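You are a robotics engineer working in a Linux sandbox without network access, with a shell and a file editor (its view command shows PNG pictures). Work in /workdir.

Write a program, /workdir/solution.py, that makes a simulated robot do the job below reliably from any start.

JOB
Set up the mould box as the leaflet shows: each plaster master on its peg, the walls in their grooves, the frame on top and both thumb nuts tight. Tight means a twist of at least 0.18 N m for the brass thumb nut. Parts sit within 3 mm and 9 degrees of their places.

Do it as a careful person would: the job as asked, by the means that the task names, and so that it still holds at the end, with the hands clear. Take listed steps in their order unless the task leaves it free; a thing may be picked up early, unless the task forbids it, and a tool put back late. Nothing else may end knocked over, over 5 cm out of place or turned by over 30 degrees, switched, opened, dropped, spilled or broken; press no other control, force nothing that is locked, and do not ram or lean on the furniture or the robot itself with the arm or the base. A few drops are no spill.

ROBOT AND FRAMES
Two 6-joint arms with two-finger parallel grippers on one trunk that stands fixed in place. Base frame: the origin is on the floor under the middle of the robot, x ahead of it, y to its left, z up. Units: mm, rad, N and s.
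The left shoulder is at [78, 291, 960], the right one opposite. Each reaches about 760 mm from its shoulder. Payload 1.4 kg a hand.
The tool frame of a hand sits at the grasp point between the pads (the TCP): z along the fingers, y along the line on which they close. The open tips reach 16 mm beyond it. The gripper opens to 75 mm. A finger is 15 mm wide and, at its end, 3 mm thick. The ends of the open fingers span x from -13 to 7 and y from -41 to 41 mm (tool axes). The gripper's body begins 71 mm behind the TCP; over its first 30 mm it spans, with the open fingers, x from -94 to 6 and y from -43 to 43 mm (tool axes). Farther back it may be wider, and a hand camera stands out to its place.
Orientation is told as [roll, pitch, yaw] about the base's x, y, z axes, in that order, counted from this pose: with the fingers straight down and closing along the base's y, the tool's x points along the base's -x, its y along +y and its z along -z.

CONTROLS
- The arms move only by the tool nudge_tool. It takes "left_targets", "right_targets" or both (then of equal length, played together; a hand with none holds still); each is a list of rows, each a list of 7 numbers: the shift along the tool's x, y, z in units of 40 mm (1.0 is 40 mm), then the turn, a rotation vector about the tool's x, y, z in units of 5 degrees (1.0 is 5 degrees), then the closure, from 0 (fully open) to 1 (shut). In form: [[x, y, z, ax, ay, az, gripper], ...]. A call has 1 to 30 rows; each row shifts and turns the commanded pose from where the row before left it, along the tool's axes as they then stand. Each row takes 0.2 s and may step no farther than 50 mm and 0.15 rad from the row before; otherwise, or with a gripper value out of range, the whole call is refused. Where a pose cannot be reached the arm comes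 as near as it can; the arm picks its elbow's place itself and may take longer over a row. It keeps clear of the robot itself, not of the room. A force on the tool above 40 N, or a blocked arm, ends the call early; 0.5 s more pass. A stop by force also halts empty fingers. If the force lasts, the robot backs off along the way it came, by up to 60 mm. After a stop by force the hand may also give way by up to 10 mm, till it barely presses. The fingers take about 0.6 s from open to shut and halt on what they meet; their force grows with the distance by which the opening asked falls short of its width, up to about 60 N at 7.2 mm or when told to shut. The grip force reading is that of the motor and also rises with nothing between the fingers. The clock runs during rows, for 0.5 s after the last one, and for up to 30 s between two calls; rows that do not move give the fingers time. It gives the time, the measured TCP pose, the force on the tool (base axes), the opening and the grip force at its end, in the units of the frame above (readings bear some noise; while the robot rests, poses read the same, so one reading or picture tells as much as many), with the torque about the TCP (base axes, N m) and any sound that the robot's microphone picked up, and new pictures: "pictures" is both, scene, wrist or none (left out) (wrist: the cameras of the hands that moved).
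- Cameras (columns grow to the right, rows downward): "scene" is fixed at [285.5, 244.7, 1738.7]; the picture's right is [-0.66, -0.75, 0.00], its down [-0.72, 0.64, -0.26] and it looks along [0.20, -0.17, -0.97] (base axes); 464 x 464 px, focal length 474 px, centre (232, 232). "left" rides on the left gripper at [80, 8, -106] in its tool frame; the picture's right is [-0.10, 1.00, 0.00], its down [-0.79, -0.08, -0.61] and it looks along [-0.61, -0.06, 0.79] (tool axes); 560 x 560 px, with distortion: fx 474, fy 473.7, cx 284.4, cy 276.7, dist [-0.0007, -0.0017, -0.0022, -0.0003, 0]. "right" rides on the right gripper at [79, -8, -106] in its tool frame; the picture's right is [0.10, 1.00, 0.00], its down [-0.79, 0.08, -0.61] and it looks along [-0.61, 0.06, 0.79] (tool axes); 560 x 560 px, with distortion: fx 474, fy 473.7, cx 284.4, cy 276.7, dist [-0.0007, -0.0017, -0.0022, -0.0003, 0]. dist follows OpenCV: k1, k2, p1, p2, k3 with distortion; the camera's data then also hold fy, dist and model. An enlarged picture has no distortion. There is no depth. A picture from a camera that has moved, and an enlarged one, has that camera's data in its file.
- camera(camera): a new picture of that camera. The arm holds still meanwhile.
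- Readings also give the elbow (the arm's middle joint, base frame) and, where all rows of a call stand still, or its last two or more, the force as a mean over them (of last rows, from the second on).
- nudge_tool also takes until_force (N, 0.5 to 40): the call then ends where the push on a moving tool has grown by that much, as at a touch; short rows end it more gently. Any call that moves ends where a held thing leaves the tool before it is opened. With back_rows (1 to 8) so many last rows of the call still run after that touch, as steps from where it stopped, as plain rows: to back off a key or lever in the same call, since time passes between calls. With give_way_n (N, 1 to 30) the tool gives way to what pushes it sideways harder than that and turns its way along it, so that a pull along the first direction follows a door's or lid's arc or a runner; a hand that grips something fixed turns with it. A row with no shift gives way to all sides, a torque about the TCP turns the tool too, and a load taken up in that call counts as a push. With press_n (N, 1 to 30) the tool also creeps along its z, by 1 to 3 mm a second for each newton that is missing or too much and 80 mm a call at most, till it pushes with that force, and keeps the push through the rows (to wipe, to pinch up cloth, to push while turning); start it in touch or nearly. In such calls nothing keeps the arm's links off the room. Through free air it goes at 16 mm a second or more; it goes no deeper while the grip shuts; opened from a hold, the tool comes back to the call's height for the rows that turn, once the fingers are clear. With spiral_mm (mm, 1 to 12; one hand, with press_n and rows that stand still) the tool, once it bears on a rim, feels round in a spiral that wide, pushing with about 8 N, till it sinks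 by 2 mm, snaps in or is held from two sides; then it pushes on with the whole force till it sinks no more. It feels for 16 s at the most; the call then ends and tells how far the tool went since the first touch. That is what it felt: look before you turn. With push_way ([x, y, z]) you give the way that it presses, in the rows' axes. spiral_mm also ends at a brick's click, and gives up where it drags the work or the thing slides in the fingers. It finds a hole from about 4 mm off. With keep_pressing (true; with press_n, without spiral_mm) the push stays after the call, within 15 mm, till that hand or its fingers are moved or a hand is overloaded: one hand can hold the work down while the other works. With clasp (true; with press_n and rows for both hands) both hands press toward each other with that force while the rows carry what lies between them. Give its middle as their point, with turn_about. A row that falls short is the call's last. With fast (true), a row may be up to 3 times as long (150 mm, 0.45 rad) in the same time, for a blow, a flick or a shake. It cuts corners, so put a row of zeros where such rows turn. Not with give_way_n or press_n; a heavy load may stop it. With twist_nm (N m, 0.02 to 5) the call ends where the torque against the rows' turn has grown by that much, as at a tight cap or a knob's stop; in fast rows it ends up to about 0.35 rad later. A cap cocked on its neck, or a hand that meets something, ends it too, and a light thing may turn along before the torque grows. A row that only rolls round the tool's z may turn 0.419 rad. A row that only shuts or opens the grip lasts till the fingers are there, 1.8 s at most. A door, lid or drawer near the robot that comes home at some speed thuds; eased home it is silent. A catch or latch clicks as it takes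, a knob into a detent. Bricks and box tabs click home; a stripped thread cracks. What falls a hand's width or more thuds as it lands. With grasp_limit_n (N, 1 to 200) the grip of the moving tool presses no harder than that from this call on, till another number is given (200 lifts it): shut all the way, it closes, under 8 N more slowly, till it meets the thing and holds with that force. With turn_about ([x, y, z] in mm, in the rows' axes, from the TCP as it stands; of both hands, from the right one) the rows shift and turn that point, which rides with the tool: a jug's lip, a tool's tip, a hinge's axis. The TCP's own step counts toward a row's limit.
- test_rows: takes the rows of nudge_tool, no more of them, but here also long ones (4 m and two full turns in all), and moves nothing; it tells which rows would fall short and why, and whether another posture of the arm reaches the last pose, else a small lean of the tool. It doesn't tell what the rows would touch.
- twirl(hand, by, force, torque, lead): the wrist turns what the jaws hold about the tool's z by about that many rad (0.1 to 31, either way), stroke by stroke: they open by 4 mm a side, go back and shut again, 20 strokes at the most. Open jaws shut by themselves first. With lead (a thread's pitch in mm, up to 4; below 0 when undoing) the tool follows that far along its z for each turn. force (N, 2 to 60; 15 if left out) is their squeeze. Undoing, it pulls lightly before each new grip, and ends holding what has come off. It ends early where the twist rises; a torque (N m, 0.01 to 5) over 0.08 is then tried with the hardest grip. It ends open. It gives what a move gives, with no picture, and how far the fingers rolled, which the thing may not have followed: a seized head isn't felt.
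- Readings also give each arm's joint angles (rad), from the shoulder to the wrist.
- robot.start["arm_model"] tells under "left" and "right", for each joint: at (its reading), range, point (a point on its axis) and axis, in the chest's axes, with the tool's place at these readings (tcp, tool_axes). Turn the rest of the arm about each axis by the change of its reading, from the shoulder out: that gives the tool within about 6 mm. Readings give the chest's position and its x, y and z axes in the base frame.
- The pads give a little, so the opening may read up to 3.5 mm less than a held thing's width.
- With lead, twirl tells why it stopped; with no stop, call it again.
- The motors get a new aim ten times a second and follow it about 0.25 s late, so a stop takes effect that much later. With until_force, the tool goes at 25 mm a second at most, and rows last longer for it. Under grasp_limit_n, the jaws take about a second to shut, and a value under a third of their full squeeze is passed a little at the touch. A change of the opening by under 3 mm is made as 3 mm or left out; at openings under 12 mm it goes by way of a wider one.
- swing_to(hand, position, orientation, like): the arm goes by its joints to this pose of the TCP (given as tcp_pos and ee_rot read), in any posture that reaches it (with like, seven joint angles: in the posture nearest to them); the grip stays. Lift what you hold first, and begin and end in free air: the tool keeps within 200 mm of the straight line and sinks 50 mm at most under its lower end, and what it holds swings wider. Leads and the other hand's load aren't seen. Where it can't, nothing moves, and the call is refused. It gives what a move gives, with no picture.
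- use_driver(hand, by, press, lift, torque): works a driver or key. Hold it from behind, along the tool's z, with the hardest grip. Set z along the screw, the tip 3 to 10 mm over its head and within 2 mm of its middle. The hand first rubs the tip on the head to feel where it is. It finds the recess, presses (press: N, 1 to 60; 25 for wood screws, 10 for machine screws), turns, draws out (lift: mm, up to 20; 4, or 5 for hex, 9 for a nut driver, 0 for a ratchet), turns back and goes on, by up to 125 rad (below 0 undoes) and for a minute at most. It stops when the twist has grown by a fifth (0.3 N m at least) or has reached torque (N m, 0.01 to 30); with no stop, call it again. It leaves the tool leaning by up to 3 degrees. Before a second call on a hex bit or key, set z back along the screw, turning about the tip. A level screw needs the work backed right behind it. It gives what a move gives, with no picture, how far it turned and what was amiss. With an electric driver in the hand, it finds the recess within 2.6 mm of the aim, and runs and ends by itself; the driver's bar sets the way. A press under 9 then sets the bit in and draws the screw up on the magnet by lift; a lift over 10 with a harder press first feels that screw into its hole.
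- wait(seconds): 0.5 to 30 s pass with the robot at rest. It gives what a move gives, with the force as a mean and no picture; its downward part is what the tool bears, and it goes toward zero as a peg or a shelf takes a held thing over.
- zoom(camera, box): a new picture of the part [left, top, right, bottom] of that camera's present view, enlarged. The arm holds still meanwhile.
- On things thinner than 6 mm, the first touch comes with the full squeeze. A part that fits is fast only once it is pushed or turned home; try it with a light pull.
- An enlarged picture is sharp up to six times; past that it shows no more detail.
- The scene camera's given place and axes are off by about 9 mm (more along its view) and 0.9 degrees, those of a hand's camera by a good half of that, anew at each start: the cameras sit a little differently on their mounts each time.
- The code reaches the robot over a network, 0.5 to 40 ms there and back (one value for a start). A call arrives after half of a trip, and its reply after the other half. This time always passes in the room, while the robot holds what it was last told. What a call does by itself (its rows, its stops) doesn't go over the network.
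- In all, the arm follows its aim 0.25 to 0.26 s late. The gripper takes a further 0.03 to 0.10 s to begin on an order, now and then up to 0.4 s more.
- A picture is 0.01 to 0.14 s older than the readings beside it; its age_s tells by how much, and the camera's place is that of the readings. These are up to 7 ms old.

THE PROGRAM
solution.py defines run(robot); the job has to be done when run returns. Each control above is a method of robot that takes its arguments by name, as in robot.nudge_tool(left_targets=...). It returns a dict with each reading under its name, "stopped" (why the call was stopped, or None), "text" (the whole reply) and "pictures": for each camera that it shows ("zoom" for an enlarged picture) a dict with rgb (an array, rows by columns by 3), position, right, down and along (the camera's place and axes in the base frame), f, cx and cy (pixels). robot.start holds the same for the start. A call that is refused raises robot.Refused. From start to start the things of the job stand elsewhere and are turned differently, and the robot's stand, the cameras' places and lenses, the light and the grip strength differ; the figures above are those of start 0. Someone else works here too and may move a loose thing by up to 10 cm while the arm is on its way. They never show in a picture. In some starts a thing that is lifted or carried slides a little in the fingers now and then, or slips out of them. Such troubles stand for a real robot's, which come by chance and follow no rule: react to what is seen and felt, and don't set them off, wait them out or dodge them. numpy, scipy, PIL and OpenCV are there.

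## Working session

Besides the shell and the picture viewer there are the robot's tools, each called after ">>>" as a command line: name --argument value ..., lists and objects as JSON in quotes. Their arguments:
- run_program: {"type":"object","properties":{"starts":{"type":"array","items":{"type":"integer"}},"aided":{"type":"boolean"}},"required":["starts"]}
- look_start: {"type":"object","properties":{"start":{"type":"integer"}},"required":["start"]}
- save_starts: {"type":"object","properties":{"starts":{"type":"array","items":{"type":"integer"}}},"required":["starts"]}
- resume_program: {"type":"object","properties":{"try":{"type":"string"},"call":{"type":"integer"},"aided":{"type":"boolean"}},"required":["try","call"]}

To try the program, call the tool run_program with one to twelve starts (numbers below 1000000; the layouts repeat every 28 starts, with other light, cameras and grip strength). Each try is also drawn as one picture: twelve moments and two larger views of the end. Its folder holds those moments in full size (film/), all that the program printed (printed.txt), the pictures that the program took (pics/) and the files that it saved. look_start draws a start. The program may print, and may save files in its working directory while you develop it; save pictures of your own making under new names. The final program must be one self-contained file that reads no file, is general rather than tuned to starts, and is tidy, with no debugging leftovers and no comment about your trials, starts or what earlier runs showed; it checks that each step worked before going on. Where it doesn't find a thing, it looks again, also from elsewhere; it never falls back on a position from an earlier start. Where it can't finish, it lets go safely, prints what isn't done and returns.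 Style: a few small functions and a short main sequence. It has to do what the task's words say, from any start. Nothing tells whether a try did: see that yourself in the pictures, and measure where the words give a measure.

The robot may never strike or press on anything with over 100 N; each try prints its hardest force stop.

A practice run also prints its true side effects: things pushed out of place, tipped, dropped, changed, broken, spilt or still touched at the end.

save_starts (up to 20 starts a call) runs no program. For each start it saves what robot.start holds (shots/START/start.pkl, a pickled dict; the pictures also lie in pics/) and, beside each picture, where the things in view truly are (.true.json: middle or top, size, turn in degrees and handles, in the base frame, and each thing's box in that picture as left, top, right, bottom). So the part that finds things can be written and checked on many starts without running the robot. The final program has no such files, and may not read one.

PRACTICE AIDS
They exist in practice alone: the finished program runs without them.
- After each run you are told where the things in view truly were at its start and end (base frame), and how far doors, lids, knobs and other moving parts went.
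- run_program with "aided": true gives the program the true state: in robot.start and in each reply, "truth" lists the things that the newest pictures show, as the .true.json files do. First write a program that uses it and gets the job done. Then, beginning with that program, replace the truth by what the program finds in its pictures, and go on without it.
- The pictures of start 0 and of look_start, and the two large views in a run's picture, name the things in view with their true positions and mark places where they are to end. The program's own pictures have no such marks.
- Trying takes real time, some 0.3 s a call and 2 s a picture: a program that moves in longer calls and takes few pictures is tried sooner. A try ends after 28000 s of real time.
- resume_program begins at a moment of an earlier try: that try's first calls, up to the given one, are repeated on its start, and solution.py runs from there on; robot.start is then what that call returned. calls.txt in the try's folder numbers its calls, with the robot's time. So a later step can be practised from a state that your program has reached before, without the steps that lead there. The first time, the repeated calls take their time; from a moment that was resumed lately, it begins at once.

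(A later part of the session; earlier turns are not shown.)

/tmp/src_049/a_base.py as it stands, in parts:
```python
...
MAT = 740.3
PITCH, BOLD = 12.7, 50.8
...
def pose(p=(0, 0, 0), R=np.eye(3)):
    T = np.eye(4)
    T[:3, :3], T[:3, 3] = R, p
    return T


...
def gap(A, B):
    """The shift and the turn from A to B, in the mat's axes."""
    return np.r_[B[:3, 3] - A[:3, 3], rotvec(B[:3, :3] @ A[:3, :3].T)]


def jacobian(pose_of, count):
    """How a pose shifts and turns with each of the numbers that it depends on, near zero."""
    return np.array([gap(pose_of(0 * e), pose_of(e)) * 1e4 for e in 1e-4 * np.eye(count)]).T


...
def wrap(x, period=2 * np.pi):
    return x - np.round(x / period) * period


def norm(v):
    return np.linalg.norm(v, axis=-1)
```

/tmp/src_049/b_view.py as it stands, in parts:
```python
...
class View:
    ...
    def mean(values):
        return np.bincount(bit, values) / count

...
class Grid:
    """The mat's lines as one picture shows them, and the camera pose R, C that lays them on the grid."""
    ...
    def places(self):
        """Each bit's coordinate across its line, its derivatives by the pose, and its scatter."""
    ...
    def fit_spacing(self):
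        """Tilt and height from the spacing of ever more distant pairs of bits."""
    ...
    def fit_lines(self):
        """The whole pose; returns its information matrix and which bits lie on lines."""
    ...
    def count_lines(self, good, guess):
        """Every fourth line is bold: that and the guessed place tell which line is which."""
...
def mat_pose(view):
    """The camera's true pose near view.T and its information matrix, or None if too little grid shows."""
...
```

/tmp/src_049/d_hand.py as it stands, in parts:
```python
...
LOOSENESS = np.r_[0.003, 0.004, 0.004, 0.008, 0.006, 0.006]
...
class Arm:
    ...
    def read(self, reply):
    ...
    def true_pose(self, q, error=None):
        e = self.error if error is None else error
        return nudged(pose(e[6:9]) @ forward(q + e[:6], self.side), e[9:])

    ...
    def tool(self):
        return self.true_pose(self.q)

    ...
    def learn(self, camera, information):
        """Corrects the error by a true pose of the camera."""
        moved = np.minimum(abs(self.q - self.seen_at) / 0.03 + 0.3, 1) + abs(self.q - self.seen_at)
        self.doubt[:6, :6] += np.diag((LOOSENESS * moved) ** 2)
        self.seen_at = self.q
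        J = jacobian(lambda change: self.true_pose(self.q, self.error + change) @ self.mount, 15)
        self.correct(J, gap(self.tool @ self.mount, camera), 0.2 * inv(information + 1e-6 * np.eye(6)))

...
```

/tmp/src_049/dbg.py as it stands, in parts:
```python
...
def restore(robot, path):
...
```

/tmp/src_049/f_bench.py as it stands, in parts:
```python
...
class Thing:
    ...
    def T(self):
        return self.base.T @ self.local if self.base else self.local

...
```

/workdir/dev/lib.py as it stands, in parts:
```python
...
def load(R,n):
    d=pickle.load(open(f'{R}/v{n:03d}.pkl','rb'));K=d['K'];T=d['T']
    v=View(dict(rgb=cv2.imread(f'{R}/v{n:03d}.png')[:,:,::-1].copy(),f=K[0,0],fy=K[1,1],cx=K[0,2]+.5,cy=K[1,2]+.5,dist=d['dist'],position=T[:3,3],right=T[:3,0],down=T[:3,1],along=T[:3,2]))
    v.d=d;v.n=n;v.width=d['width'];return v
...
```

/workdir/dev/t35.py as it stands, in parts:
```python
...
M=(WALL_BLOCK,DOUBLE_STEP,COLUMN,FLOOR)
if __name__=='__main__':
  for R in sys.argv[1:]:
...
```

View /workdir/runs/050_start125/v041.png

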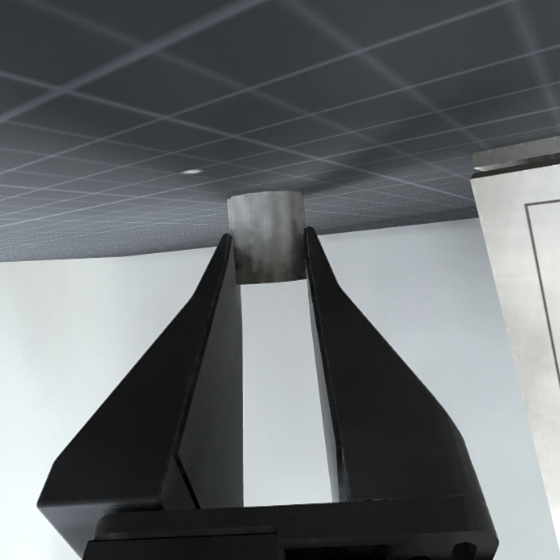

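```bash
cd /workdir && cat > dev/t42.py <<'E'
import glob,re,numpy as np
rows=[]
for f in sorted(glob.glob('/workdir/runs/0[34-5][0-9]_start*/log.txt')):
    for l in open(f):
        m=re.match(r'(\d+)\s+VIEW (\d+) (NOGRID)?\s*\((.*)\)',l)
        if m and not m[3]:
            j=np.array(eval(m[4]),float); rows.append((f.split('/')[-2],int(m[1]),int(m[2]),*j))
J=np.array([r[3:] for r in rows]); n=np.array([r[2] for r in rows])
print(len(rows), len({r[0] for r in rows}))
d=np.linalg.norm(J,axis=1)
for lo,hi in ((0,2),(2,20),(20,9999)):
    s=(n>=lo)&(n<hi); print(lo,hi,s.sum(),np.percentile(d[s],[50,90,99,99.9,100]).round(1))
for r,dd in zip(rows,d):
    if r[2]>=20 and dd>11 and r[0]!='050_start125': print(r)
E
python3 dev/t42.py | head -120; nproc
```

```text
19130 112
0 2 222 [16.6 28.3 37.1 39.6 39.9]
2 20 1953 [ 1.6  4.6 13.1 30.9 37.1]
20 9999 16955 [ 0.9  3.1 10.1 30.9 87. ]
('033_start37', 453, 112, np.float64(9.1), np.float64(-3.4), np.float64(26.5))
('033_start37', 456, 113, np.float64(-12.0), np.float64(-3.0), np.float64(-26.0))
('037_start53', 174, 49, np.float64(-4.3), np.float64(7.4), np.float64(-12.9))
('043_start55', 114, 33, np.float64(2.3), np.float64(-1.7), np.float64(11.3))
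('043_start55', 117, 34, np.float64(-5.8), np.float64(-1.4), np.float64(-10.9))
('043_start55', 436, 119, np.float64(-4.3), np.float64(-0.9), np.float64(-10.6))
('046_start75', 342, 94, np.float64(8.9), np.float64(-4.4), np.float64(5.4))
('046_start78', 202, 58, np.float64(-6.7), np.float64(5.2), np.float64(-13.7))
('046_start78', 879, 247, np.float64(-1.0), np.float64(-11.0), np.float64(3.7))
('046_start80', 546, 149, np.float64(0.2), np.float64(-13.3), np.float64(-3.8))
('046_start81', 485, 126, np.float64(-5.9), np.float64(1.0), np.float64(-15.5))
('046_start81', 700, 178, np.float64(-7.2), np.float64(7.7), np.float64(-4.9))
('046_start81', 729, 182, np.float64(14.8), np.float64(-17.4), np.float64(16.3))
('046_start81', 777, 197, np.float64(-0.2), np.float64(3.4), np.float64(11.8))
('046_start81', 780, 198, np.float64(0.4), np.float64(2.7), np.float64(-13.7))
('046_start82', 119, 35, np.float64(27.3), np.float64(-10.2), np.float64(51.5))
('046_start82', 124, 36, np.float64(-50.7), np.float64(-8.1), np.float64(-70.2))
('046_start82', 127, 37, np.float64(-2.2), np.float64(-9.3), np.float64(9.0))
('046_start82', 130, 38, np.float64(19.2), np.float64(8.5), np.float64(-0.4))
('046_start82', 133, 39, np.float64(-24.3), np.float64(-19.1), np.float64(-1.3))
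('046_start82', 138, 41, np.float64(-6.7), np.float64(22.5), np.float64(-0.1))
('046_start82', 141, 42, np.float64(1.3), np.float64(16.2), np.float64(0.7))
('046_start82', 144, 43, np.float64(-3.8), np.float64(-21.6), np.float64(2.3))
('046_start82', 147, 44, np.float64(18.3), np.float64(5.3), np.float64(16.7))
('046_start82', 150, 45, np.float64(-11.7), np.float64(12.6), np.float64(-3.1))
('046_start82', 195, 59, np.float64(18.2), np.float64(7.3), np.float64(-1.5))
('046_start82', 212, 62, np.float64(21.2), np.float64(-10.1), np.float64(-7.3))
('046_start82', 221, 65, np.float64(14.2), np.float64(12.7), np.float64(2.7))
('046_start82', 233, 69, np.float64(-7.5), np.float64(9.2), np.float64(-6.5))
('046_start82', 236, 70, np.float64(14.0), np.float64(-7.6), np.float64(-1.0))
('046_start82', 271, 80, np.float64(-7.4), np.float64(-14.1), np.float64(6.9))
('046_start82', 274, 81, np.float64(-22.9), np.float64(3.4), np.float64(7.2))
('046_start82', 277, 82, np.float64(7.5), np.float64(3.0), np.float64(-14.5))
('046_start82', 283, 84, np.float64(2.1), np.float64(-11.3), np.float64(-0.5))
('046_start82', 346, 103, np.float64(-4.1), np.float64(-4.9), np.float64(-9.9))
('046_start82', 436, 124, np.float64(-3.4), np.float64(-7.3), np.float64(-8.1))
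('046_start82', 462, 128, np.float64(10.9), np.float64(-15.8), np.float64(6.3))
('046_start82', 519, 146, np.float64(-7.4), np.float64(-10.6), np.float64(5.2))
('046_start82', 603, 170, np.float64(9.8), np.float64(23.1), np.float64(-2.2))
('046_start82', 606, 171, np.float64(-24.2), np.float64(7.9), np.float64(4.6))
('046_start82', 609, 172, np.float64(8.8), np.float64(-25.7), np.float64(-0.7))
('046_start82', 612, 173, np.float64(-1.1), np.float64(-13.1), np.float64(-20.6))
('046_start82', 615, 174, np.float64(-4.7), np.float64(10.9), np.float64(-6.0))
('046_start82', 618, 175, np.float64(-2.9), np.float64(-24.5), np.float64(2.1))
('046_start82', 621, 176, np.float64(3.0), np.float64(-0.8), np.float64(11.0))
('046_start82', 624, 177, np.float64(9.2), np.float64(-22.5), np.float64(42.1))
('046_start82', 627, 178, np.float64(-23.7), np.float64(17.6), np.float64(-10.5))
('046_start82', 662, 188, np.float64(-17.2), np.float64(-16.1), np.float64(-40.5))
('046_start82', 665, 189, np.float64(9.3), np.float64(5.7), np.float64(6.8))
('046_start82', 671, 191, np.float64(-9.6), np.float64(-3.3), np.float64(-8.5))
('046_start82', 675, 192, np.float64(10.8), np.float64(5.4), np.float64(4.7))
('046_start82', 678, 193, np.float64(9.7), np.float64(12.3), np.float64(14.0))
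('046_start82', 681, 194, np.float64(0.7), np.float64(-11.1), np.float64(-6.7))
('046_start82', 730, 209, np.float64(21.2), np.float64(14.4), np.float64(15.3))
('046_start82', 736, 211, np.float64(7.0), np.float64(14.2), np.float64(-12.4))
('046_start82', 753, 215, np.float64(14.2), np.float64(-16.7), np.float64(-40.1))
('046_start82', 766, 218, np.float64(5.9), np.float64(-10.1), np.float64(6.3))
('046_start82', 821, 232, np.float64(1.3), np.float64(-17.3), np.float64(-2.1))
('046_start82', 842, 239, np.float64(-2.8), np.float64(8.4), np.float64(-7.7))
('046_start82', 880, 250, np.float64(-4.7), np.float64(-6.1), np.float64(9.3))
('046_start82', 883, 251, np.float64(24.1), np.float64(0.2), np.float64(3.5))
('046_start82', 886, 252, np.float64(-27.3), np.float64(1.7), np.float64(-1.1))
('046_start82', 898, 256, np.float64(-11.2), np.float64(-0.2), np.float64(4.4))
('046_start82', 901, 257, np.float64(9.5), np.float64(0.4), np.float64(-11.4))
('046_start82', 943, 269, np.float64(-1.3), np.float64(8.6), np.float64(-6.8))
('046_start82', 994, 282, np.float64(9.0), np.float64(-11.9), np.float64(4.7))
('046_start82', 1015, 289, np.float64(-4.0), np.float64(7.3), np.float64(-7.9))
('046_start82', 1053, 300, np.float64(-3.5), np.float64(-7.8), np.float64(8.9))
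('046_start82', 1056, 301, np.float64(-12.3), np.float64(0.5), np.float64(1.0))
('046_start82', 1128, 323, np.float64(-4.0), np.float64(11.2), np.float64(3.1))
('046_start82', 1145, 327, np.float64(-2.3), np.float64(-3.4), np.float64(-19.9))
('046_start82', 1168, 332, np.float64(4.8), np.float64(-16.2), np.float64(8.1))
('046_start82', 1230, 351, np.float64(-22.7), np.float64(-0.3), np.float64(2.9))
('046_start82', 1233, 352, np.float64(9.2), np.float64(-0.2), np.float64(-9.1))
('046_start82', 1361, 386, np.float64(5.9), np.float64(-10.1), np.float64(4.7))
('046_start82', 1423, 405, np.float64(-19.1), np.float64(0.5), np.float64(3.3))
('046_start82', 1426, 406, np.float64(8.0), np.float64(0.3), np.float64(-8.1))
('046_start82', 1484, 423, np.float64(-1.8), np.float64(8.1), np.float64(-8.7))
('046_start83', 382, 101, np.float64(4.5), np.float64(-1.7), np.float64(15.3))
('046_start83', 385, 102, np.float64(-7.0), np.float64(-2.3), np.float64(-16.1))
('046_start83', 658, 180, np.float64(-5.0), np.float64(-2.0), np.float64(-10.1))
('046_start83', 746, 205, np.float64(4.7), np.float64(-1.1), np.float64(13.4))
('046_start83', 749, 206, np.float64(-5.5), np.float64(-1.8), np.float64(-13.1))
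('046_start83', 839, 232, np.float64(-4.1), np.float64(-1.9), np.float64(-10.1))
('046_start83', 930, 257, np.float64(8.3), np.float64(-2.3), np.float64(23.5))
('046_start83', 933, 258, np.float64(-10.6), np.float64(-2.5), np.float64(-23.1))
('046_start84', 697, 197, np.float64(14.3), np.float64(22.5), np.float64(39.5))
('046_start84', 707, 200, np.float64(-5.1), np.float64(-5.9), np.float64(-41.1))
('046_start84', 710, 201, np.float64(1.3), np.float64(-26.4), np.float64(-3.8))
('047_start86', 168, 46, np.float64(0.6), np.float64(11.7), np.float64(-0.3))
('050_start109', 649, 171, np.float64(-8.9), np.float64(9.4), np.float64(-4.6))
('050_start111', 317, 86, np.float64(4.0), np.float64(-0.5), np.float64(16.8))
('050_start111', 320, 87, np.float64(-6.8), np.float64(-2.3), np.float64(-16.6))
2
```

```bash
cd /workdir && cat > dev/t43.py <<'E'
exec(open('/workdir/dev/lib.py').read())
R='/workdir/runs/050_start125'
for n in (39,40,41,42,43,44,45,46):
    v=load(R,n); print(n, v.T[:3,3], v.d['q'], v.d['tool'][:3,3], v.d['told'][:3,3])
v40,v=load(R,40),load(R,41)
# prior for 41: error of 40 carried over by the readings
prior=v40.d['tool']@inv(v40.d['told'])@v.d['told']@v.d['mount']
v.T=prior; print('prior',prior[:3,3])
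g=Grid(v); print(np.bincount(g.family)); g.fit_spacing(); print('spacing',g.C,gap(prior,pose(g.C,g.R)))
H,good=g.fit_lines(); print('lines',g.C,good.sum(),gap(prior,pose(g.C,g.R)))
line=np.round(g.places()[0]/PITCH)%4
for k in (0,1):
    sets=[g.strength[good&(g.family==k)&(line==j)] for j in range(4)]
    print(k,[len(s) for s in sets],[np.minimum(s,.08).mean().round(4) if len(s) else None for s in sets])
g.count_lines(good,prior[:3,3]); print('count',g.C,gap(prior,pose(g.C,g.R)))
E
python3 dev/t43.py
```

```text
39 [585.13  93.8  827.32] [ 0.41  1.43  0.33  0.41  1.46 -0.07] [685.73  19.68 833.76] [700.6   2.1 837.4]
40 [582.68  92.63 780.79] [ 0.41  1.44  0.49  0.24  1.46 -0.06] [683.58  18.93 787.28] [698.7   1.7 790.7]
41 [546.89  98.56 761.31] [ 0.42  1.48  0.5   0.2   1.46 -0.06] [647.99  24.96 765.75] [696.8   2.4 768.1]
42 [535.45  97.6  773.51] [ 0.42  1.42  0.56  0.24  1.46 -0.06] [636.74  24.16 774.63] [689.6   5.3 779.1]
43 [338.   306.39 755.89] [ 0.07  0.76  2.05 -0.55  1.06 -0.38] [426.31 218.13 764.18] [543.2 201.5 764.3]
44 [338.43 309.46 776.05] [ 0.06  0.7   2.03 -0.44  1.06 -0.39] [426.97 221.22 781.6 ] [542.4 203.7 782.2]
45 [454.3  281.44 966.66] [ 0.34  0.8   1.13  1.22  1.52 -1.39] [428.33 204.84 871.19] [496.1 185.6 870.1]
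46 [ 241.35  166.09 1104.14] [ 0.79  0.42  1.2   1.51  1.56 -0.53] [ 248.92   88.69 1006.11] [ 313.    71.2 1006.3]
prior [580.3   93.36 759.37]
[160 114]
spacing [580.3   93.36 758.46] [ 0.    0.   -0.91 -0.   -0.    0.  ]
lines [581.38  93.64 758.45] 268 [ 1.08  0.27 -0.92 -0.   -0.    0.  ]
0 [46, 44, 37, 31] [np.float64(0.0302), np.float64(0.0313), np.float64(0.0376), np.float64(0.0264)]
1 [30, 29, 19, 32] [np.float64(0.0335), np.float64(0.0143), np.float64(0.0125), np.float64(0.0163)]
count [555.98  93.64 758.45] [-24.32   0.27  -0.92  -0.    -0.     0.  ]
```

```bash
cd /workdir && sed -n '/^def save/,/^def show/p' src/dbg.py; ls runs/050_start1*/ck_*.pkl | awk -F/ '{print $2}' | uniq -c; ls -d runs/04[6-8]_* | wc -l; ls runs/046_start82/v1*.png | wc -l; ls runs/048_start97/ | grep -c png
```

```text
def save(b, name):
    shapes = {id(v): k for k, v in globals().items() if isinstance(v, Shape)}
    ref = lambda o: None if o is None else o.name if isinstance(o, Arm) else b.things.index(o)
    st = dict(arms=[{k: v for k, v in a.__dict__.items() if k != "robot"} for a in b.arms],
              things=[(t.name, shapes[id(t.shape)], t.local, ref(t.base), {k: v for k, v in t.__dict__.items() if k not in ("name", "shape", "local", "base")}) for t in b.things],
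              rest={k: v for k, v in b.__dict__.items() if isinstance(v, (np.ndarray, float))}, named={k: b.things.index(v) for k, v in b.__dict__.items() if isinstance(v, Thing)}, calls=_ROBOT[0].calls)
    pickle.dump(st, open(f"ck_{_ROBOT[0].calls}.pkl", "wb")); note("CHECKPOINT", name); pickle.dump(_MOVES, open("moves.pkl", "wb"))
def restore(robot, path):
    st = pickle.load(open(path, "rb")); b = Bench.__new__(Bench); b.arms = []
    for d in st["arms"]:
        a = Arm.__new__(Arm); a.failed = []; a.sent_to = np.eye(4); a.lead, a.kick, a.idle_twists = 0.8 * STICTION, STICTION.copy(), [0.12]; a.__dict__.update(d); a.robot = robot; b.arms.append(a)
    b.arms = b.left, b.right = tuple(b.arms); b.pulled = 0.0; b.setbacks = (Trouble, robot.Refused) if robot else (Trouble,); b.surveys = 1; b.handled = None; b.__dict__.update(st["rest"])
    b.things = [Thing(n, globals()[s], T) for n, s, T, _, _ in st["things"]]
    for t, (*_, r, extra) in zip(b.things, st["things"]):
        t.base = None if r is None else getattr(b, r) if isinstance(r, str) else b.things[r]; t.__dict__.update(extra)
        if t.seat is not None: t.seat = next(s for sh, s in SEATS if sh is t.shape and np.allclose(s[:2], t.seat[:2]))
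    for k, i in st["named"].items(): setattr(b, k, b.things[i])
    if robot: robot.calls = st["calls"]
    return b
def show(view, items, solids=()):
     32 050_start109
     27 050_start110
     29 050_start111
     27 050_start121
     29 050_start122
     27 050_start123
     29 050_start124
     11 050_start125
     29 050_start126
     27 050_start127
     27 050_start128
     27 050_start129
36
100
160
```

```bash
cd /workdir && cat > dev/t44.py <<'E'
exec(open('/workdir/dev/lib.py').read())
import re
cv2.setNumThreads(1)
def replay(R):
    cks=sorted(glob.glob(R+'/ck_*.pkl'),key=lambda f:int(f.split('_')[-1][:-4]))
    b=restore(None,cks[0]); out=[]
    for n in range(20,len(glob.glob(R+'/v*.pkl'))):
        v=load(R,n); arm=getattr(b,v.d['name']); arm.q=v.d['q']
        if v.f>500: continue
        v.T=prior=arm.tool@arm.mount
        g=Grid(v)
        if np.bincount(g.family,minlength=2).min()<12: continue
        g.fit_spacing(); H,good=g.fit_lines()
        near=g.C.copy()
        for k in (0,1): near[k]=prior[k,3]+wrap(near[k]-prior[k,3],PITCH)
        g.C=near.copy()
        line=np.round(g.places()[0]/PITCH)%4; bolds=[]
        for k in (0,1):
            sets=[g.strength[good&(g.family==k)&(line==j)] for j in range(4)]
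            bolds.append([np.minimum(s,.08).mean() if len(s)>3 else np.nan for s in sets])
        moved=np.minimum(abs(arm.q-arm.seen_at)/0.03+0.3,1)+abs(arm.q-arm.seen_at)
        P=arm.doubt.copy(); P[:6,:6]+=np.diag((LOOSENESS*moved)**2)
        J=jacobian(lambda c: arm.true_pose(arm.q,arm.error+c)@arm.mount,15)
        S=J@P@J.T+0.2*inv(H+1e-6*np.eye(6))
        g.count_lines(good,prior[:3,3])
        jn,jc=gap(prior,pose(near,g.R)),gap(prior,pose(g.C,g.R))
        found=mat_pose(v)
        out.append(dict(R=R.split('/')[-1],n=n,bolds=np.array(bolds),jn=jn,jc=jc,chin=jn@inv(S)@jn,chic=jc@inv(S)@jc,sig=np.sqrt(np.diag(J@P@J.T)),good=good.sum(),share=g.weight[good].sum()/g.weight.sum(),found=found is not None,h=prior[2,3]-MAT))
        if found: arm.learn(*found)
    return out
if __name__=='__main__':
    from multiprocessing import Pool
    Rs=sorted(glob.glob('/workdir/runs/050_*')+glob.glob('/workdir/runs/048_*'))+['/workdir/runs/'+r for r in ('046_start82','046_start83','046_start84','046_start81','043_start55')]
    Rs=[r for r in Rs if os.path.isdir(r)]
    with Pool(2) as p: res=p.map(replay,Rs,1)
    pickle.dump(sum(res,[]),open('/tmp/replay.pkl','wb'))
E
time OMP_NUM_THREADS=1 OPENBLAS_NUM_THREADS=1 python3 dev/t44.py
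```

```text
Still running in the background as job /tmp/bash_jobs.1000/39d68b2c7554 (pid 17893).
```

```bash
cd /workdir; cat src/h_skills.py
```

```text
# ---------------------------------------------------------------- seeing from near by

IN_HAND, FRAME_IN_HAND = (1.0, 0.3, 1.5, 0.008, 0.03, 0.015), (1.0, 0.5, 1.5, 0.03, 0.03, 0.015)


def sight(bench, view, thing, reach, spread=STANDING, others=()):
    """Corrects a thing's pose by a view, with other guesses if it fits poorly; tells whether it shows."""
    T, score = bench.fit(thing, thing.T, [view], spread, reach)
    enough, loyalty = (0.5, 0.12) if thing is bench.plate else (SEEN, 0.03)
    if score < 0.75 and len(others):
        U, other = best(bench.fit(thing, U, [view], spread, reach) for U in others)
        T, score = (U, other) if other > score + loyalty else (T, score)
    note(" sight", thing.name, gap(thing.T, T)[:3], np.degrees(gap(thing.T, T)[3:]), "s", score, versus(Thing(thing.name, thing.shape, T)))  #dbg
    show(view, [(thing.shape, T)], bench.solids(thing))  #dbg
    if score > enough:
        thing.put(T, thing.base)
    return score > enough


def seek(bench, view, thing, reach=5):
    """Finds a thing near the place where it was."""
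    if thing.shape in SMALL_SHAPES:
        others = [scan(thing.shape, thing.T, [view], 12, bench.solids(thing))]
    else:
        others = flat(*(np.r_[ring(7, 6), ring(14, 12)] if thing is bench.plate else ring(8, 6)).T, 0, 0) @ thing.T
    spread = HELD_OUT if thing.base in bench.arms else STANDING
    expect(sight(bench, view, thing, reach, spread, others), f"the {thing.name} is not where it was", Lost)


def slid_poses(arm, T, along, down, turns):
    """A load's pose T after it has slid in the fingers in each of these ways, and how unlikely that is."""
    pad = arm.tool @ pose(PAD)
    ahead = np.cross(pad[:3, 1], -UP)
    slips = np.array(list(itertools.product(along, down, turns)))
    turned = {turn: nudged(pad, [0, 0, 0, 0, turn, 0]) @ inv(pad) @ T for turn in turns}
    return np.array([pose(x * ahead - z * UP) @ turned[turn] for x, z, turn in slips]), abs(slips) @ [0.1, 0.006, 0.7]


def fit_load(bench, arm, view):
    """Finds by its edges how the load lies in the fingers."""
    thing = bench.load(arm)
    spread = FRAME_IN_HAND if thing is bench.frame else IN_HAND
    first = arm.tool @ thing.gripped
    T, score = bench.fit(thing, first, [view], spread, 2.5)
    if score < (0.65 if thing.shape in SMALL_SHAPES else 0.93):
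        turns = (0,) if thing.shape in SMALL_SHAPES else (0, -0.12, 0.12) + (-0.3, 0.3) * (score < 0.7)
        guesses = slid_poses(arm, thing.T, (0,), (0, 3, 6, 9, 13), turns)[0]
        U, other = best(bench.fit(thing, U, [view], spread, 2.5) for U in guesses)
        note(" SLID" if other > max(0.6, score + 0.08) else " slid?", gap(thing.T, U)[:3], np.degrees(gap(thing.T, U)[3:]), "s", score, other)  #dbg
        if other > max(0.6, score + 0.08):
            T, score = U, other
    note(" load", thing.name, gap(thing.T, T)[:3], np.degrees(gap(thing.T, T)[3:]), "s", score, versus(Thing(thing.name, thing.shape, T)))  #dbg
    show(view, [(thing.shape, T)], bench.solids(thing))  #dbg
    if score > SEEN:
        (thing.hold if norm(gap(first, T) * [1, 1, 1, 40, 40, 40]) > 1.6 else thing.put)(T, arm)


def relief(view, points):
    """The picture's slopes at each set of points, scaled so that the product of two sets tells their likeness."""
    gy, gx = np.gradient(cv2.GaussianBlur(np.log(view.rgb.astype("f4").mean(2) + 10), (0, 0), 1.5))
    slope = np.dstack([gx, gy]) / (np.hypot(gx, gy)[..., None] + 0.01)
    values = sample(slope, view.project(points)).reshape(*points.shape[:-2], -1)
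    values -= values.mean(-1, keepdims=True)
    return values / (norm(values)[..., None] + 1e-9)


def note_looks(thing, view):
    """Notes the pattern of a small load's face."""
    points = np.concatenate([skin(box + [[0], [0.4]], 0.8) for box in thing.shape.boxes])
    points = points[view.shows(at(thing.T, points), [box_planes(thing.T, box) for box in thing.shape.boxes])]
    points = np.random.default_rng(0).permutation(points)[:900]
    thing.gripped, thing.looks = thing.local, (points, relief(view, at(thing.T, points)))


def track_load(arm, thing, view):
    """Finds by its pattern how a small load has slid since that was noted; tells whether the pattern shows."""
    first, (points, pattern) = thing.gripped, thing.looks
    steps = np.arange(-3, 4)
    poses, unlikely = slid_poses(arm, arm.tool @ first, steps * 0.6, np.arange(-2, 40) * 0.5, steps * 0.07)
    likeness = relief(view, points @ poses[:, :3, :3].transpose(0, 2, 1) + poses[:, None, :3, 3]) @ pattern
    k = np.argmax(likeness - unlikely)
    note(" load" if unlikely[k] < 0.01 else " load SLID", thing.name, gap(arm.tool @ first, poses[k])[:3], np.degrees(gap(arm.tool @ first, poses[k])[3:]), "ncc", likeness[k], likeness[unlikely.argmin()], versus(Thing(thing.name, thing.shape, poses[k])))  #dbg
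    if likeness[k] > 0.3:
        thing.put(poses[k], arm)
    show(view, [(thing.shape, thing.T)], ())  #dbg
    return likeness[k] > 0.3


def check_load(bench, arm, view):
    """Makes sure that the hand still holds its load, and finds out how it lies in the fingers."""
    thing = bench.load(arm)
    expect(arm.width > thing.width - 3, f"the {thing.name} slipped out of the fingers", Lost)
    if not (thing.looks and track_load(arm, thing, view)):
        fit_load(bench, arm, view)
        if thing.shape in SMALL_SHAPES:
            note_looks(thing, view)


# ---------------------------------------------------------------- picking and placing

def come_over(bench, arm, T):
    if not bench.load(bench.other(arm)):
        bench.park(bench.other(arm))
    arm.closure = 0.0
    bench.carry(arm, drawn_back(T, 55))


def aim_anew(bench, plan, guide, reach):
    """Looks at a thing or at what it rides on, and returns the tool pose for its grip."""
    seek(bench, bench.look(plan.arm), guide, reach)
    moved = gap(plan.start, plan.thing.T)
    expect(norm(moved[:3]) < 8 and aligned(plan.thing.shape, moved[5]), f"the {plan.thing.name} has moved")
    return plan.thing.T @ plan.grip.T


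def come_round(bench, plan, guide):
    """Lowers the open fingers round a thing; on the plate, till one of them is in its groove."""
    thing, arm, g = plan.thing, plan.arm, plan.grip
    thing.put(plan.start, thing.base)
    bench.handled = thing.shape
    come_over(bench, arm, thing.T @ g.T)
    points, T = bench.points(thing), aim_anew(bench, plan, guide, 5)
    extra = max(g.extra * np.array([1, 0.8, 0.6]), key=lambda e: min(room_above(points, T, g.width + e), e / 2 + 0.1))
    body = thing.shape.skin[thing.shape.skin[:, 2] <= PLATE_TOP] if thing is bench.plate else thing.shape.skin
    least = max((at(thing.T, body) @ upward(T)).max() + 5 - (at(T, TIPS) @ upward(T)).min(), 11)
    height = next((h for h in np.arange(least, 32, 7) if clearance(points, drawn_back(T, h), g.width + extra) > 7), 32)
    arm.closure = 1 - min(g.width + extra, JAW) / JAW
    for _ in range(3):
        arm.go(drawn_back(T, height), 12)
        arm.settle(drawn_back(T, height), PAD, (1.5, 4.0, 0.03), 3)
        T = aim_anew(bench, plan, guide, 3)
        arm.settle(drawn_back(T, height - 2), PAD, (min(extra / 7, 1.8), 4.0, 0.025), 4)
        arm.go(drawn_back(T, 1), 5)
        if thing is bench.plate and gap(T, arm.tool)[2] > 2.5:
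            arm.stir(raised(T, -2), 0.03)
        arm.settle(T, PAD, (1.8, 1.3, 0.03), 3)
        if thing is not bench.plate or gap(T, arm.tool)[2] < 3:
            return


def grasp(bench, plan, force):
    """Shuts the fingers on a thing where it stands, and returns its pose in the hand."""
    thing, arm, g = plan.thing, plan.arm, plan.grip
    note("GRASP", thing.name, arm.name, "cost", plan.cost, "at", thing.T[:2, 3], "lean", np.arccos(-g.T[2, 2]), "to", plan.goal[:2, 3])  #dbg
    come_round(bench, plan, bench.plate if thing.shape is SHORT_WALL and thing.base is bench.plate else thing)
    miss = inv(arm.tool @ pose(PAD)) @ thing.T @ g.T @ pose(PAD)
    arm.grip(0, grasp_limit_n=force)
    note("  grasp miss", miss[:3, 3], np.degrees(rotvec(miss[:3, :3])))  #dbg
    expect(abs(arm.width - g.width) < 3.5, f"the fingers missed the {thing.name}", Lost)
    thing.width = arm.width
    squared = pose(PAD + miss[:3, 3] * [1, 0, 1], rot(rotvec(miss[:3, :3]) * [0, 1, 0]))
    return squared @ pose(-PAD) @ inv(g.held)


def pick_up(bench, plan):
    """Takes a thing and lifts it a little."""
    thing, arm = plan.thing, plan.arm
    held = grasp(bench, plan, 25 if thing.shape in SMALL_SHAPES else 45)
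    thing.source = thing.T
    thing.hold(arm.tool @ held, arm)
    if thing.shape in SMALL_SHAPES:
        view = bench.look(arm)
        sight(bench, view, thing, 2.5, IN_HAND)
        note_looks(thing, view)
    arm.go(raised(arm.tool, 24), 12)
    check_load(bench, arm, bench.look(arm))


def let_go(arm, thing, T, base=None, extra=RELEASE):
    """Eases the arm, opens the fingers and lifts them off."""
    thing.put(T, base)
    arm.ease()
    arm.grip(arm.width + extra + 0.5)
    arm.go(raised(arm.tool, 40), 14)


def put_down(bench, plan):
    """Stands the load on what lies under the plan's goal."""
    thing, arm, level = plan.thing, plan.arm, plan.goal[2, 3]
    bench.carry(arm, raised(plan.goal @ inv(thing.local), 26))
    check_load(bench, arm, bench.look(arm))
    arm.go(raised(plan.goal @ inv(thing.local), 13), 8)
    arm.settle(raised(plan.goal @ inv(thing.local), 10), thing.local[:3, 3], (4, 4, 0.03), 3)
    check_load(bench, arm, bench.look(arm))
    landed = pose((*thing.T[:2, 3], level), plan.goal[:3, :3])
    for depth in (1.5, 4):
        if thing.T[2, 3] > level + 1:
            arm.go(raised(landed @ inv(thing.local), -depth), 3, False)
            note("  put at height", thing.T[2, 3] - level, "tilt", np.degrees(np.arccos(min(thing.T[2, 2], 1))))  #dbg
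    let_go(arm, thing, pose((*thing.T[:2, 3], level), plan.goal[:3, :3]), extra=16)


def slide(bench, plan, body):
    """Slides a body over the table."""
    arm = plan.arm
    grasp(bench, plan, 55)
    held, whole = inv(body.T) @ arm.tool, gap(body.T, plan.goal)
    poses = slides(body.T, plan.goal, int(norm(whole[:3]) / 12 + abs(whole[5]) / 0.1) + 3)
    arm.follow([arm.towards(T @ held) for T in poses[1:]], False)
    note("  slid; miss", gap(arm.tool, plan.goal @ held)[:3], np.degrees(gap(arm.tool, plan.goal @ held)[3:]), "F", arm.push)  #dbg
    let_go(arm, body, levelled(arm.tool @ inv(held), TABLE), extra=min(plan.grip.extra, 12))
    arm.grip(JAW)
    seek(bench, bench.look(arm), plan.thing)


# ---------------------------------------------------------------- seating

BESIDE, IN_SEAT = (0, 4), (1.5, 1.5, 1.5, 0.03, 0.03, 0.05)
RIMS = {SHORT_WALL: WALL_TOP, LONG_WALL: PLATE_TOP, FRAME: STUD_TOP, NUT: STUD_TOP}


def off_seat(bench, thing, seat):
    """The shift and the turn of a thing from its seat."""
    return gap(np.eye(4), inv(bench.plate.T @ seat) @ thing.T)


def height_over(bench, thing, seat):
    """How high the highest corner of a thing's foot is over its seat."""
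    foot = np.c_[oblong(*thing.shape.size[:2]), np.zeros(4)]
    return at(inv(bench.plate.T @ seat) @ thing.T, foot)[:, 2].max()


def over_seat(bench, arm, seat, height, offset=(0, 0)):
    """The tool pose that holds the load at a height over its seat, shifted along the tool's x and y."""
    return pose(arm.tool[:3, :2] @ offset) @ raised(bench.plate.T @ seat, height) @ inv(bench.load(arm).local)


def observe(bench, arm):
    view = bench.look(arm)
    check_load(bench, arm, view)
    seek(bench, view, bench.plate, 4)


def line_up(bench, arm, seat, rim, offset):
    """Brings the load to just above a rim, in line with its seat."""
    thing = bench.load(arm)
    above = rim + 2.7 + thing.shape.size[0] / 45
    arm.go(over_seat(bench, arm, seat, above + 4, offset))
    observe(bench, arm)
    arm.settle(over_seat(bench, arm, seat, above, offset), thing.local[:3, 3], (0.5, 1.3, 0.01), 5)
    note("  before", off_seat(bench, thing, seat)[:3], np.degrees(off_seat(bench, thing, seat)[3:]))  #dbg


def lower_in(bench, arm, seat):
    """Lowers the load past the rim of its seat, stirring where it catches, and returns the offset that let it in.

    One try lands beside the seat on purpose, to tell by touch how low the load hangs in the fingers.
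    """
    thing = bench.load(arm)
    rim = RIMS.get(thing.shape, PEG_TOP) - seat[2, 3]
    bench.carry(arm, over_seat(bench, arm, seat, rim + 30))
    observe(bench, arm)
    for attempt, offset in enumerate(((0, 0), (0, 0), BESIDE, (0, 0), (1, 0), (-1, 0), (2, 0), (-2, 0))):
        line_up(bench, arm, seat, rim, offset)
        arm.go(over_seat(bench, arm, seat, rim - 5.5, offset), 3, False)
        if rim - 3.5 < height_over(bench, thing, seat) < rim - 1.5 and offset != BESIDE:
            arm.go(over_seat(bench, arm, seat, rim - 8.5, offset), 3, False)
        note("  landed", off_seat(bench, thing, seat)[:3], np.degrees(off_seat(bench, thing, seat)[3:]), rim - height_over(bench, thing, seat))  #dbg
        if height_over(bench, thing, seat) > rim - 3.5 and offset != BESIDE:
            arm.stir(over_seat(bench, arm, seat, rim - 5.5, offset), 0.035 + 0.004 * attempt)
        observe(bench, arm)
        off = off_seat(bench, thing, seat)
        note("  TRY", attempt, thing.name, off[:3], np.degrees(off[3:]), "depth", rim - height_over(bench, thing, seat), "F", arm.push[:3])  #dbg
        beside = offset == BESIDE and norm(off[:2]) > 2
        if height_over(bench, thing, seat) < rim - 2.8 and not beside:
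            return offset[0], 0
        if off[2] > rim + 1.5 or beside and off[2] > rim - 2.8:
            thing.hold(raised(thing.T, rim - off[2]), arm)
    raise Trouble(f"the {thing.name} would not go in")


def press_home(bench, arm, seat, offset):
    """Presses the load down to its seat; where it sticks, it is lifted and lined up anew.

    Tells whether it surely went all the way.
    """
    thing = bench.load(arm)

    def sticks():
        return height_over(bench, thing, seat) > 2.8 or off_seat(bench, thing, seat)[2] > 1.5

    for attempt in range(4):
        if attempt or norm(off_seat(bench, thing, seat)[:2]) > 2.5 + abs(offset[0]):
            line_up(bench, arm, seat, 6, offset)
        arm.go(over_seat(bench, arm, seat, -4, offset), 6, False)
        if sticks():
            note("  stuck at", height_over(bench, thing, seat), off_seat(bench, thing, seat)[:3])  #dbg
            arm.stir(over_seat(bench, arm, seat, -6, offset), 0.03 + 0.005 * attempt)
            observe(bench, arm)
        note("  down", off_seat(bench, thing, seat)[:3], np.degrees(off_seat(bench, thing, seat)[3:]), "F", arm.push[:3])  #dbg
        if not sticks() or attempt and height_over(bench, thing, seat) < 4:
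            return not sticks()
    raise Trouble(f"the {thing.name} would not go down")


def look_at_seat(bench, view, thing, seat, home=True):
    """Looks how a part sits on the plate; tells whether it shows."""
    thing.put(bench.plate.T @ seat, bench.plate)
    spread = (0.4, 0.4, 0.2 if home else 1.0, 0.1, 0.01, 0.005) if thing.shape in WALLS else IN_SEAT
    seen = sight(bench, view, thing, 3, spread, thing.T @ AMISS.get(thing.shape, NO_POSES))
    off = off_seat(bench, thing, seat)  #dbg
    note("  SITS", thing.name, seen, off[:3], np.degrees(off[3:]), versus(thing))  #dbg
    return seen


def straighten(bench, wall):
    """Shuts the fingers on the top of a wall that leans in its groove, which stands it upright."""
    wall.put(bench.plate.T @ wall.seat, bench.plate)
    plan = cheapest(ways(bench, wall, wall.T, TOP_GRIPS))
    note("STRAIGHTEN", wall.name, plan.cost)  #dbg
    expect(plan.cost < HOPELESS, f"a leaning {wall.name} is out of reach")
    come_round(bench, plan, bench.plate)
    plan.arm.grip(0, grasp_limit_n=10)
    let_go(plan.arm, wall, bench.plate.T @ wall.seat, bench.plate, 14)
    return bench.look(plan.arm)


def keep_upright(bench, view):
    """Straightens the long walls that stand open on the plate, unless a view shows them upright."""
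    for wall in (t for t in bench.all_of(LONG_WALL) if t.seat is not None and bench.frame.seat is None):
        for tries in itertools.count():
            if view and look_at_seat(bench, view, wall, wall.seat) and abs(wall.T[2, 1]) < 0.07:
                break
            expect(tries < 3, "a long wall will not stand upright")
            view = straighten(bench, wall)
            seek(bench, view, bench.plate)


def seat_part(bench, plan, seat):
    """Puts the load in its seat, lets go and looks how it sits, in doubt also from higher up."""
    thing, arm = plan.thing, plan.arm
    turned = inv(bench.plate.T) @ plan.goal
    home = press_home(bench, arm, turned, lower_in(bench, arm, turned))
    let_go(arm, thing, bench.plate.T @ seat, bench.plate)
    note("SEATED", thing.name)  #dbg
    for _ in range(2):
        view = bench.look(arm)
        sight(bench, view, bench.plate, 4)
        seen = look_at_seat(bench, view, thing, seat, home)
        if seen and near_seat(thing, seat):
            thing.seat = thing.local = seat
            return keep_upright(bench, view)
        arm.go(raised(arm.tool, 50))
    expect(seen, f"the {thing.name} is not in its seat", Lost)
    pick_up(bench, cheapest(ways(bench, thing, thing.T, SEATING_GRIPS, RELEASE)))
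    raise Trouble(f"the {thing.name} did not sit right")
```

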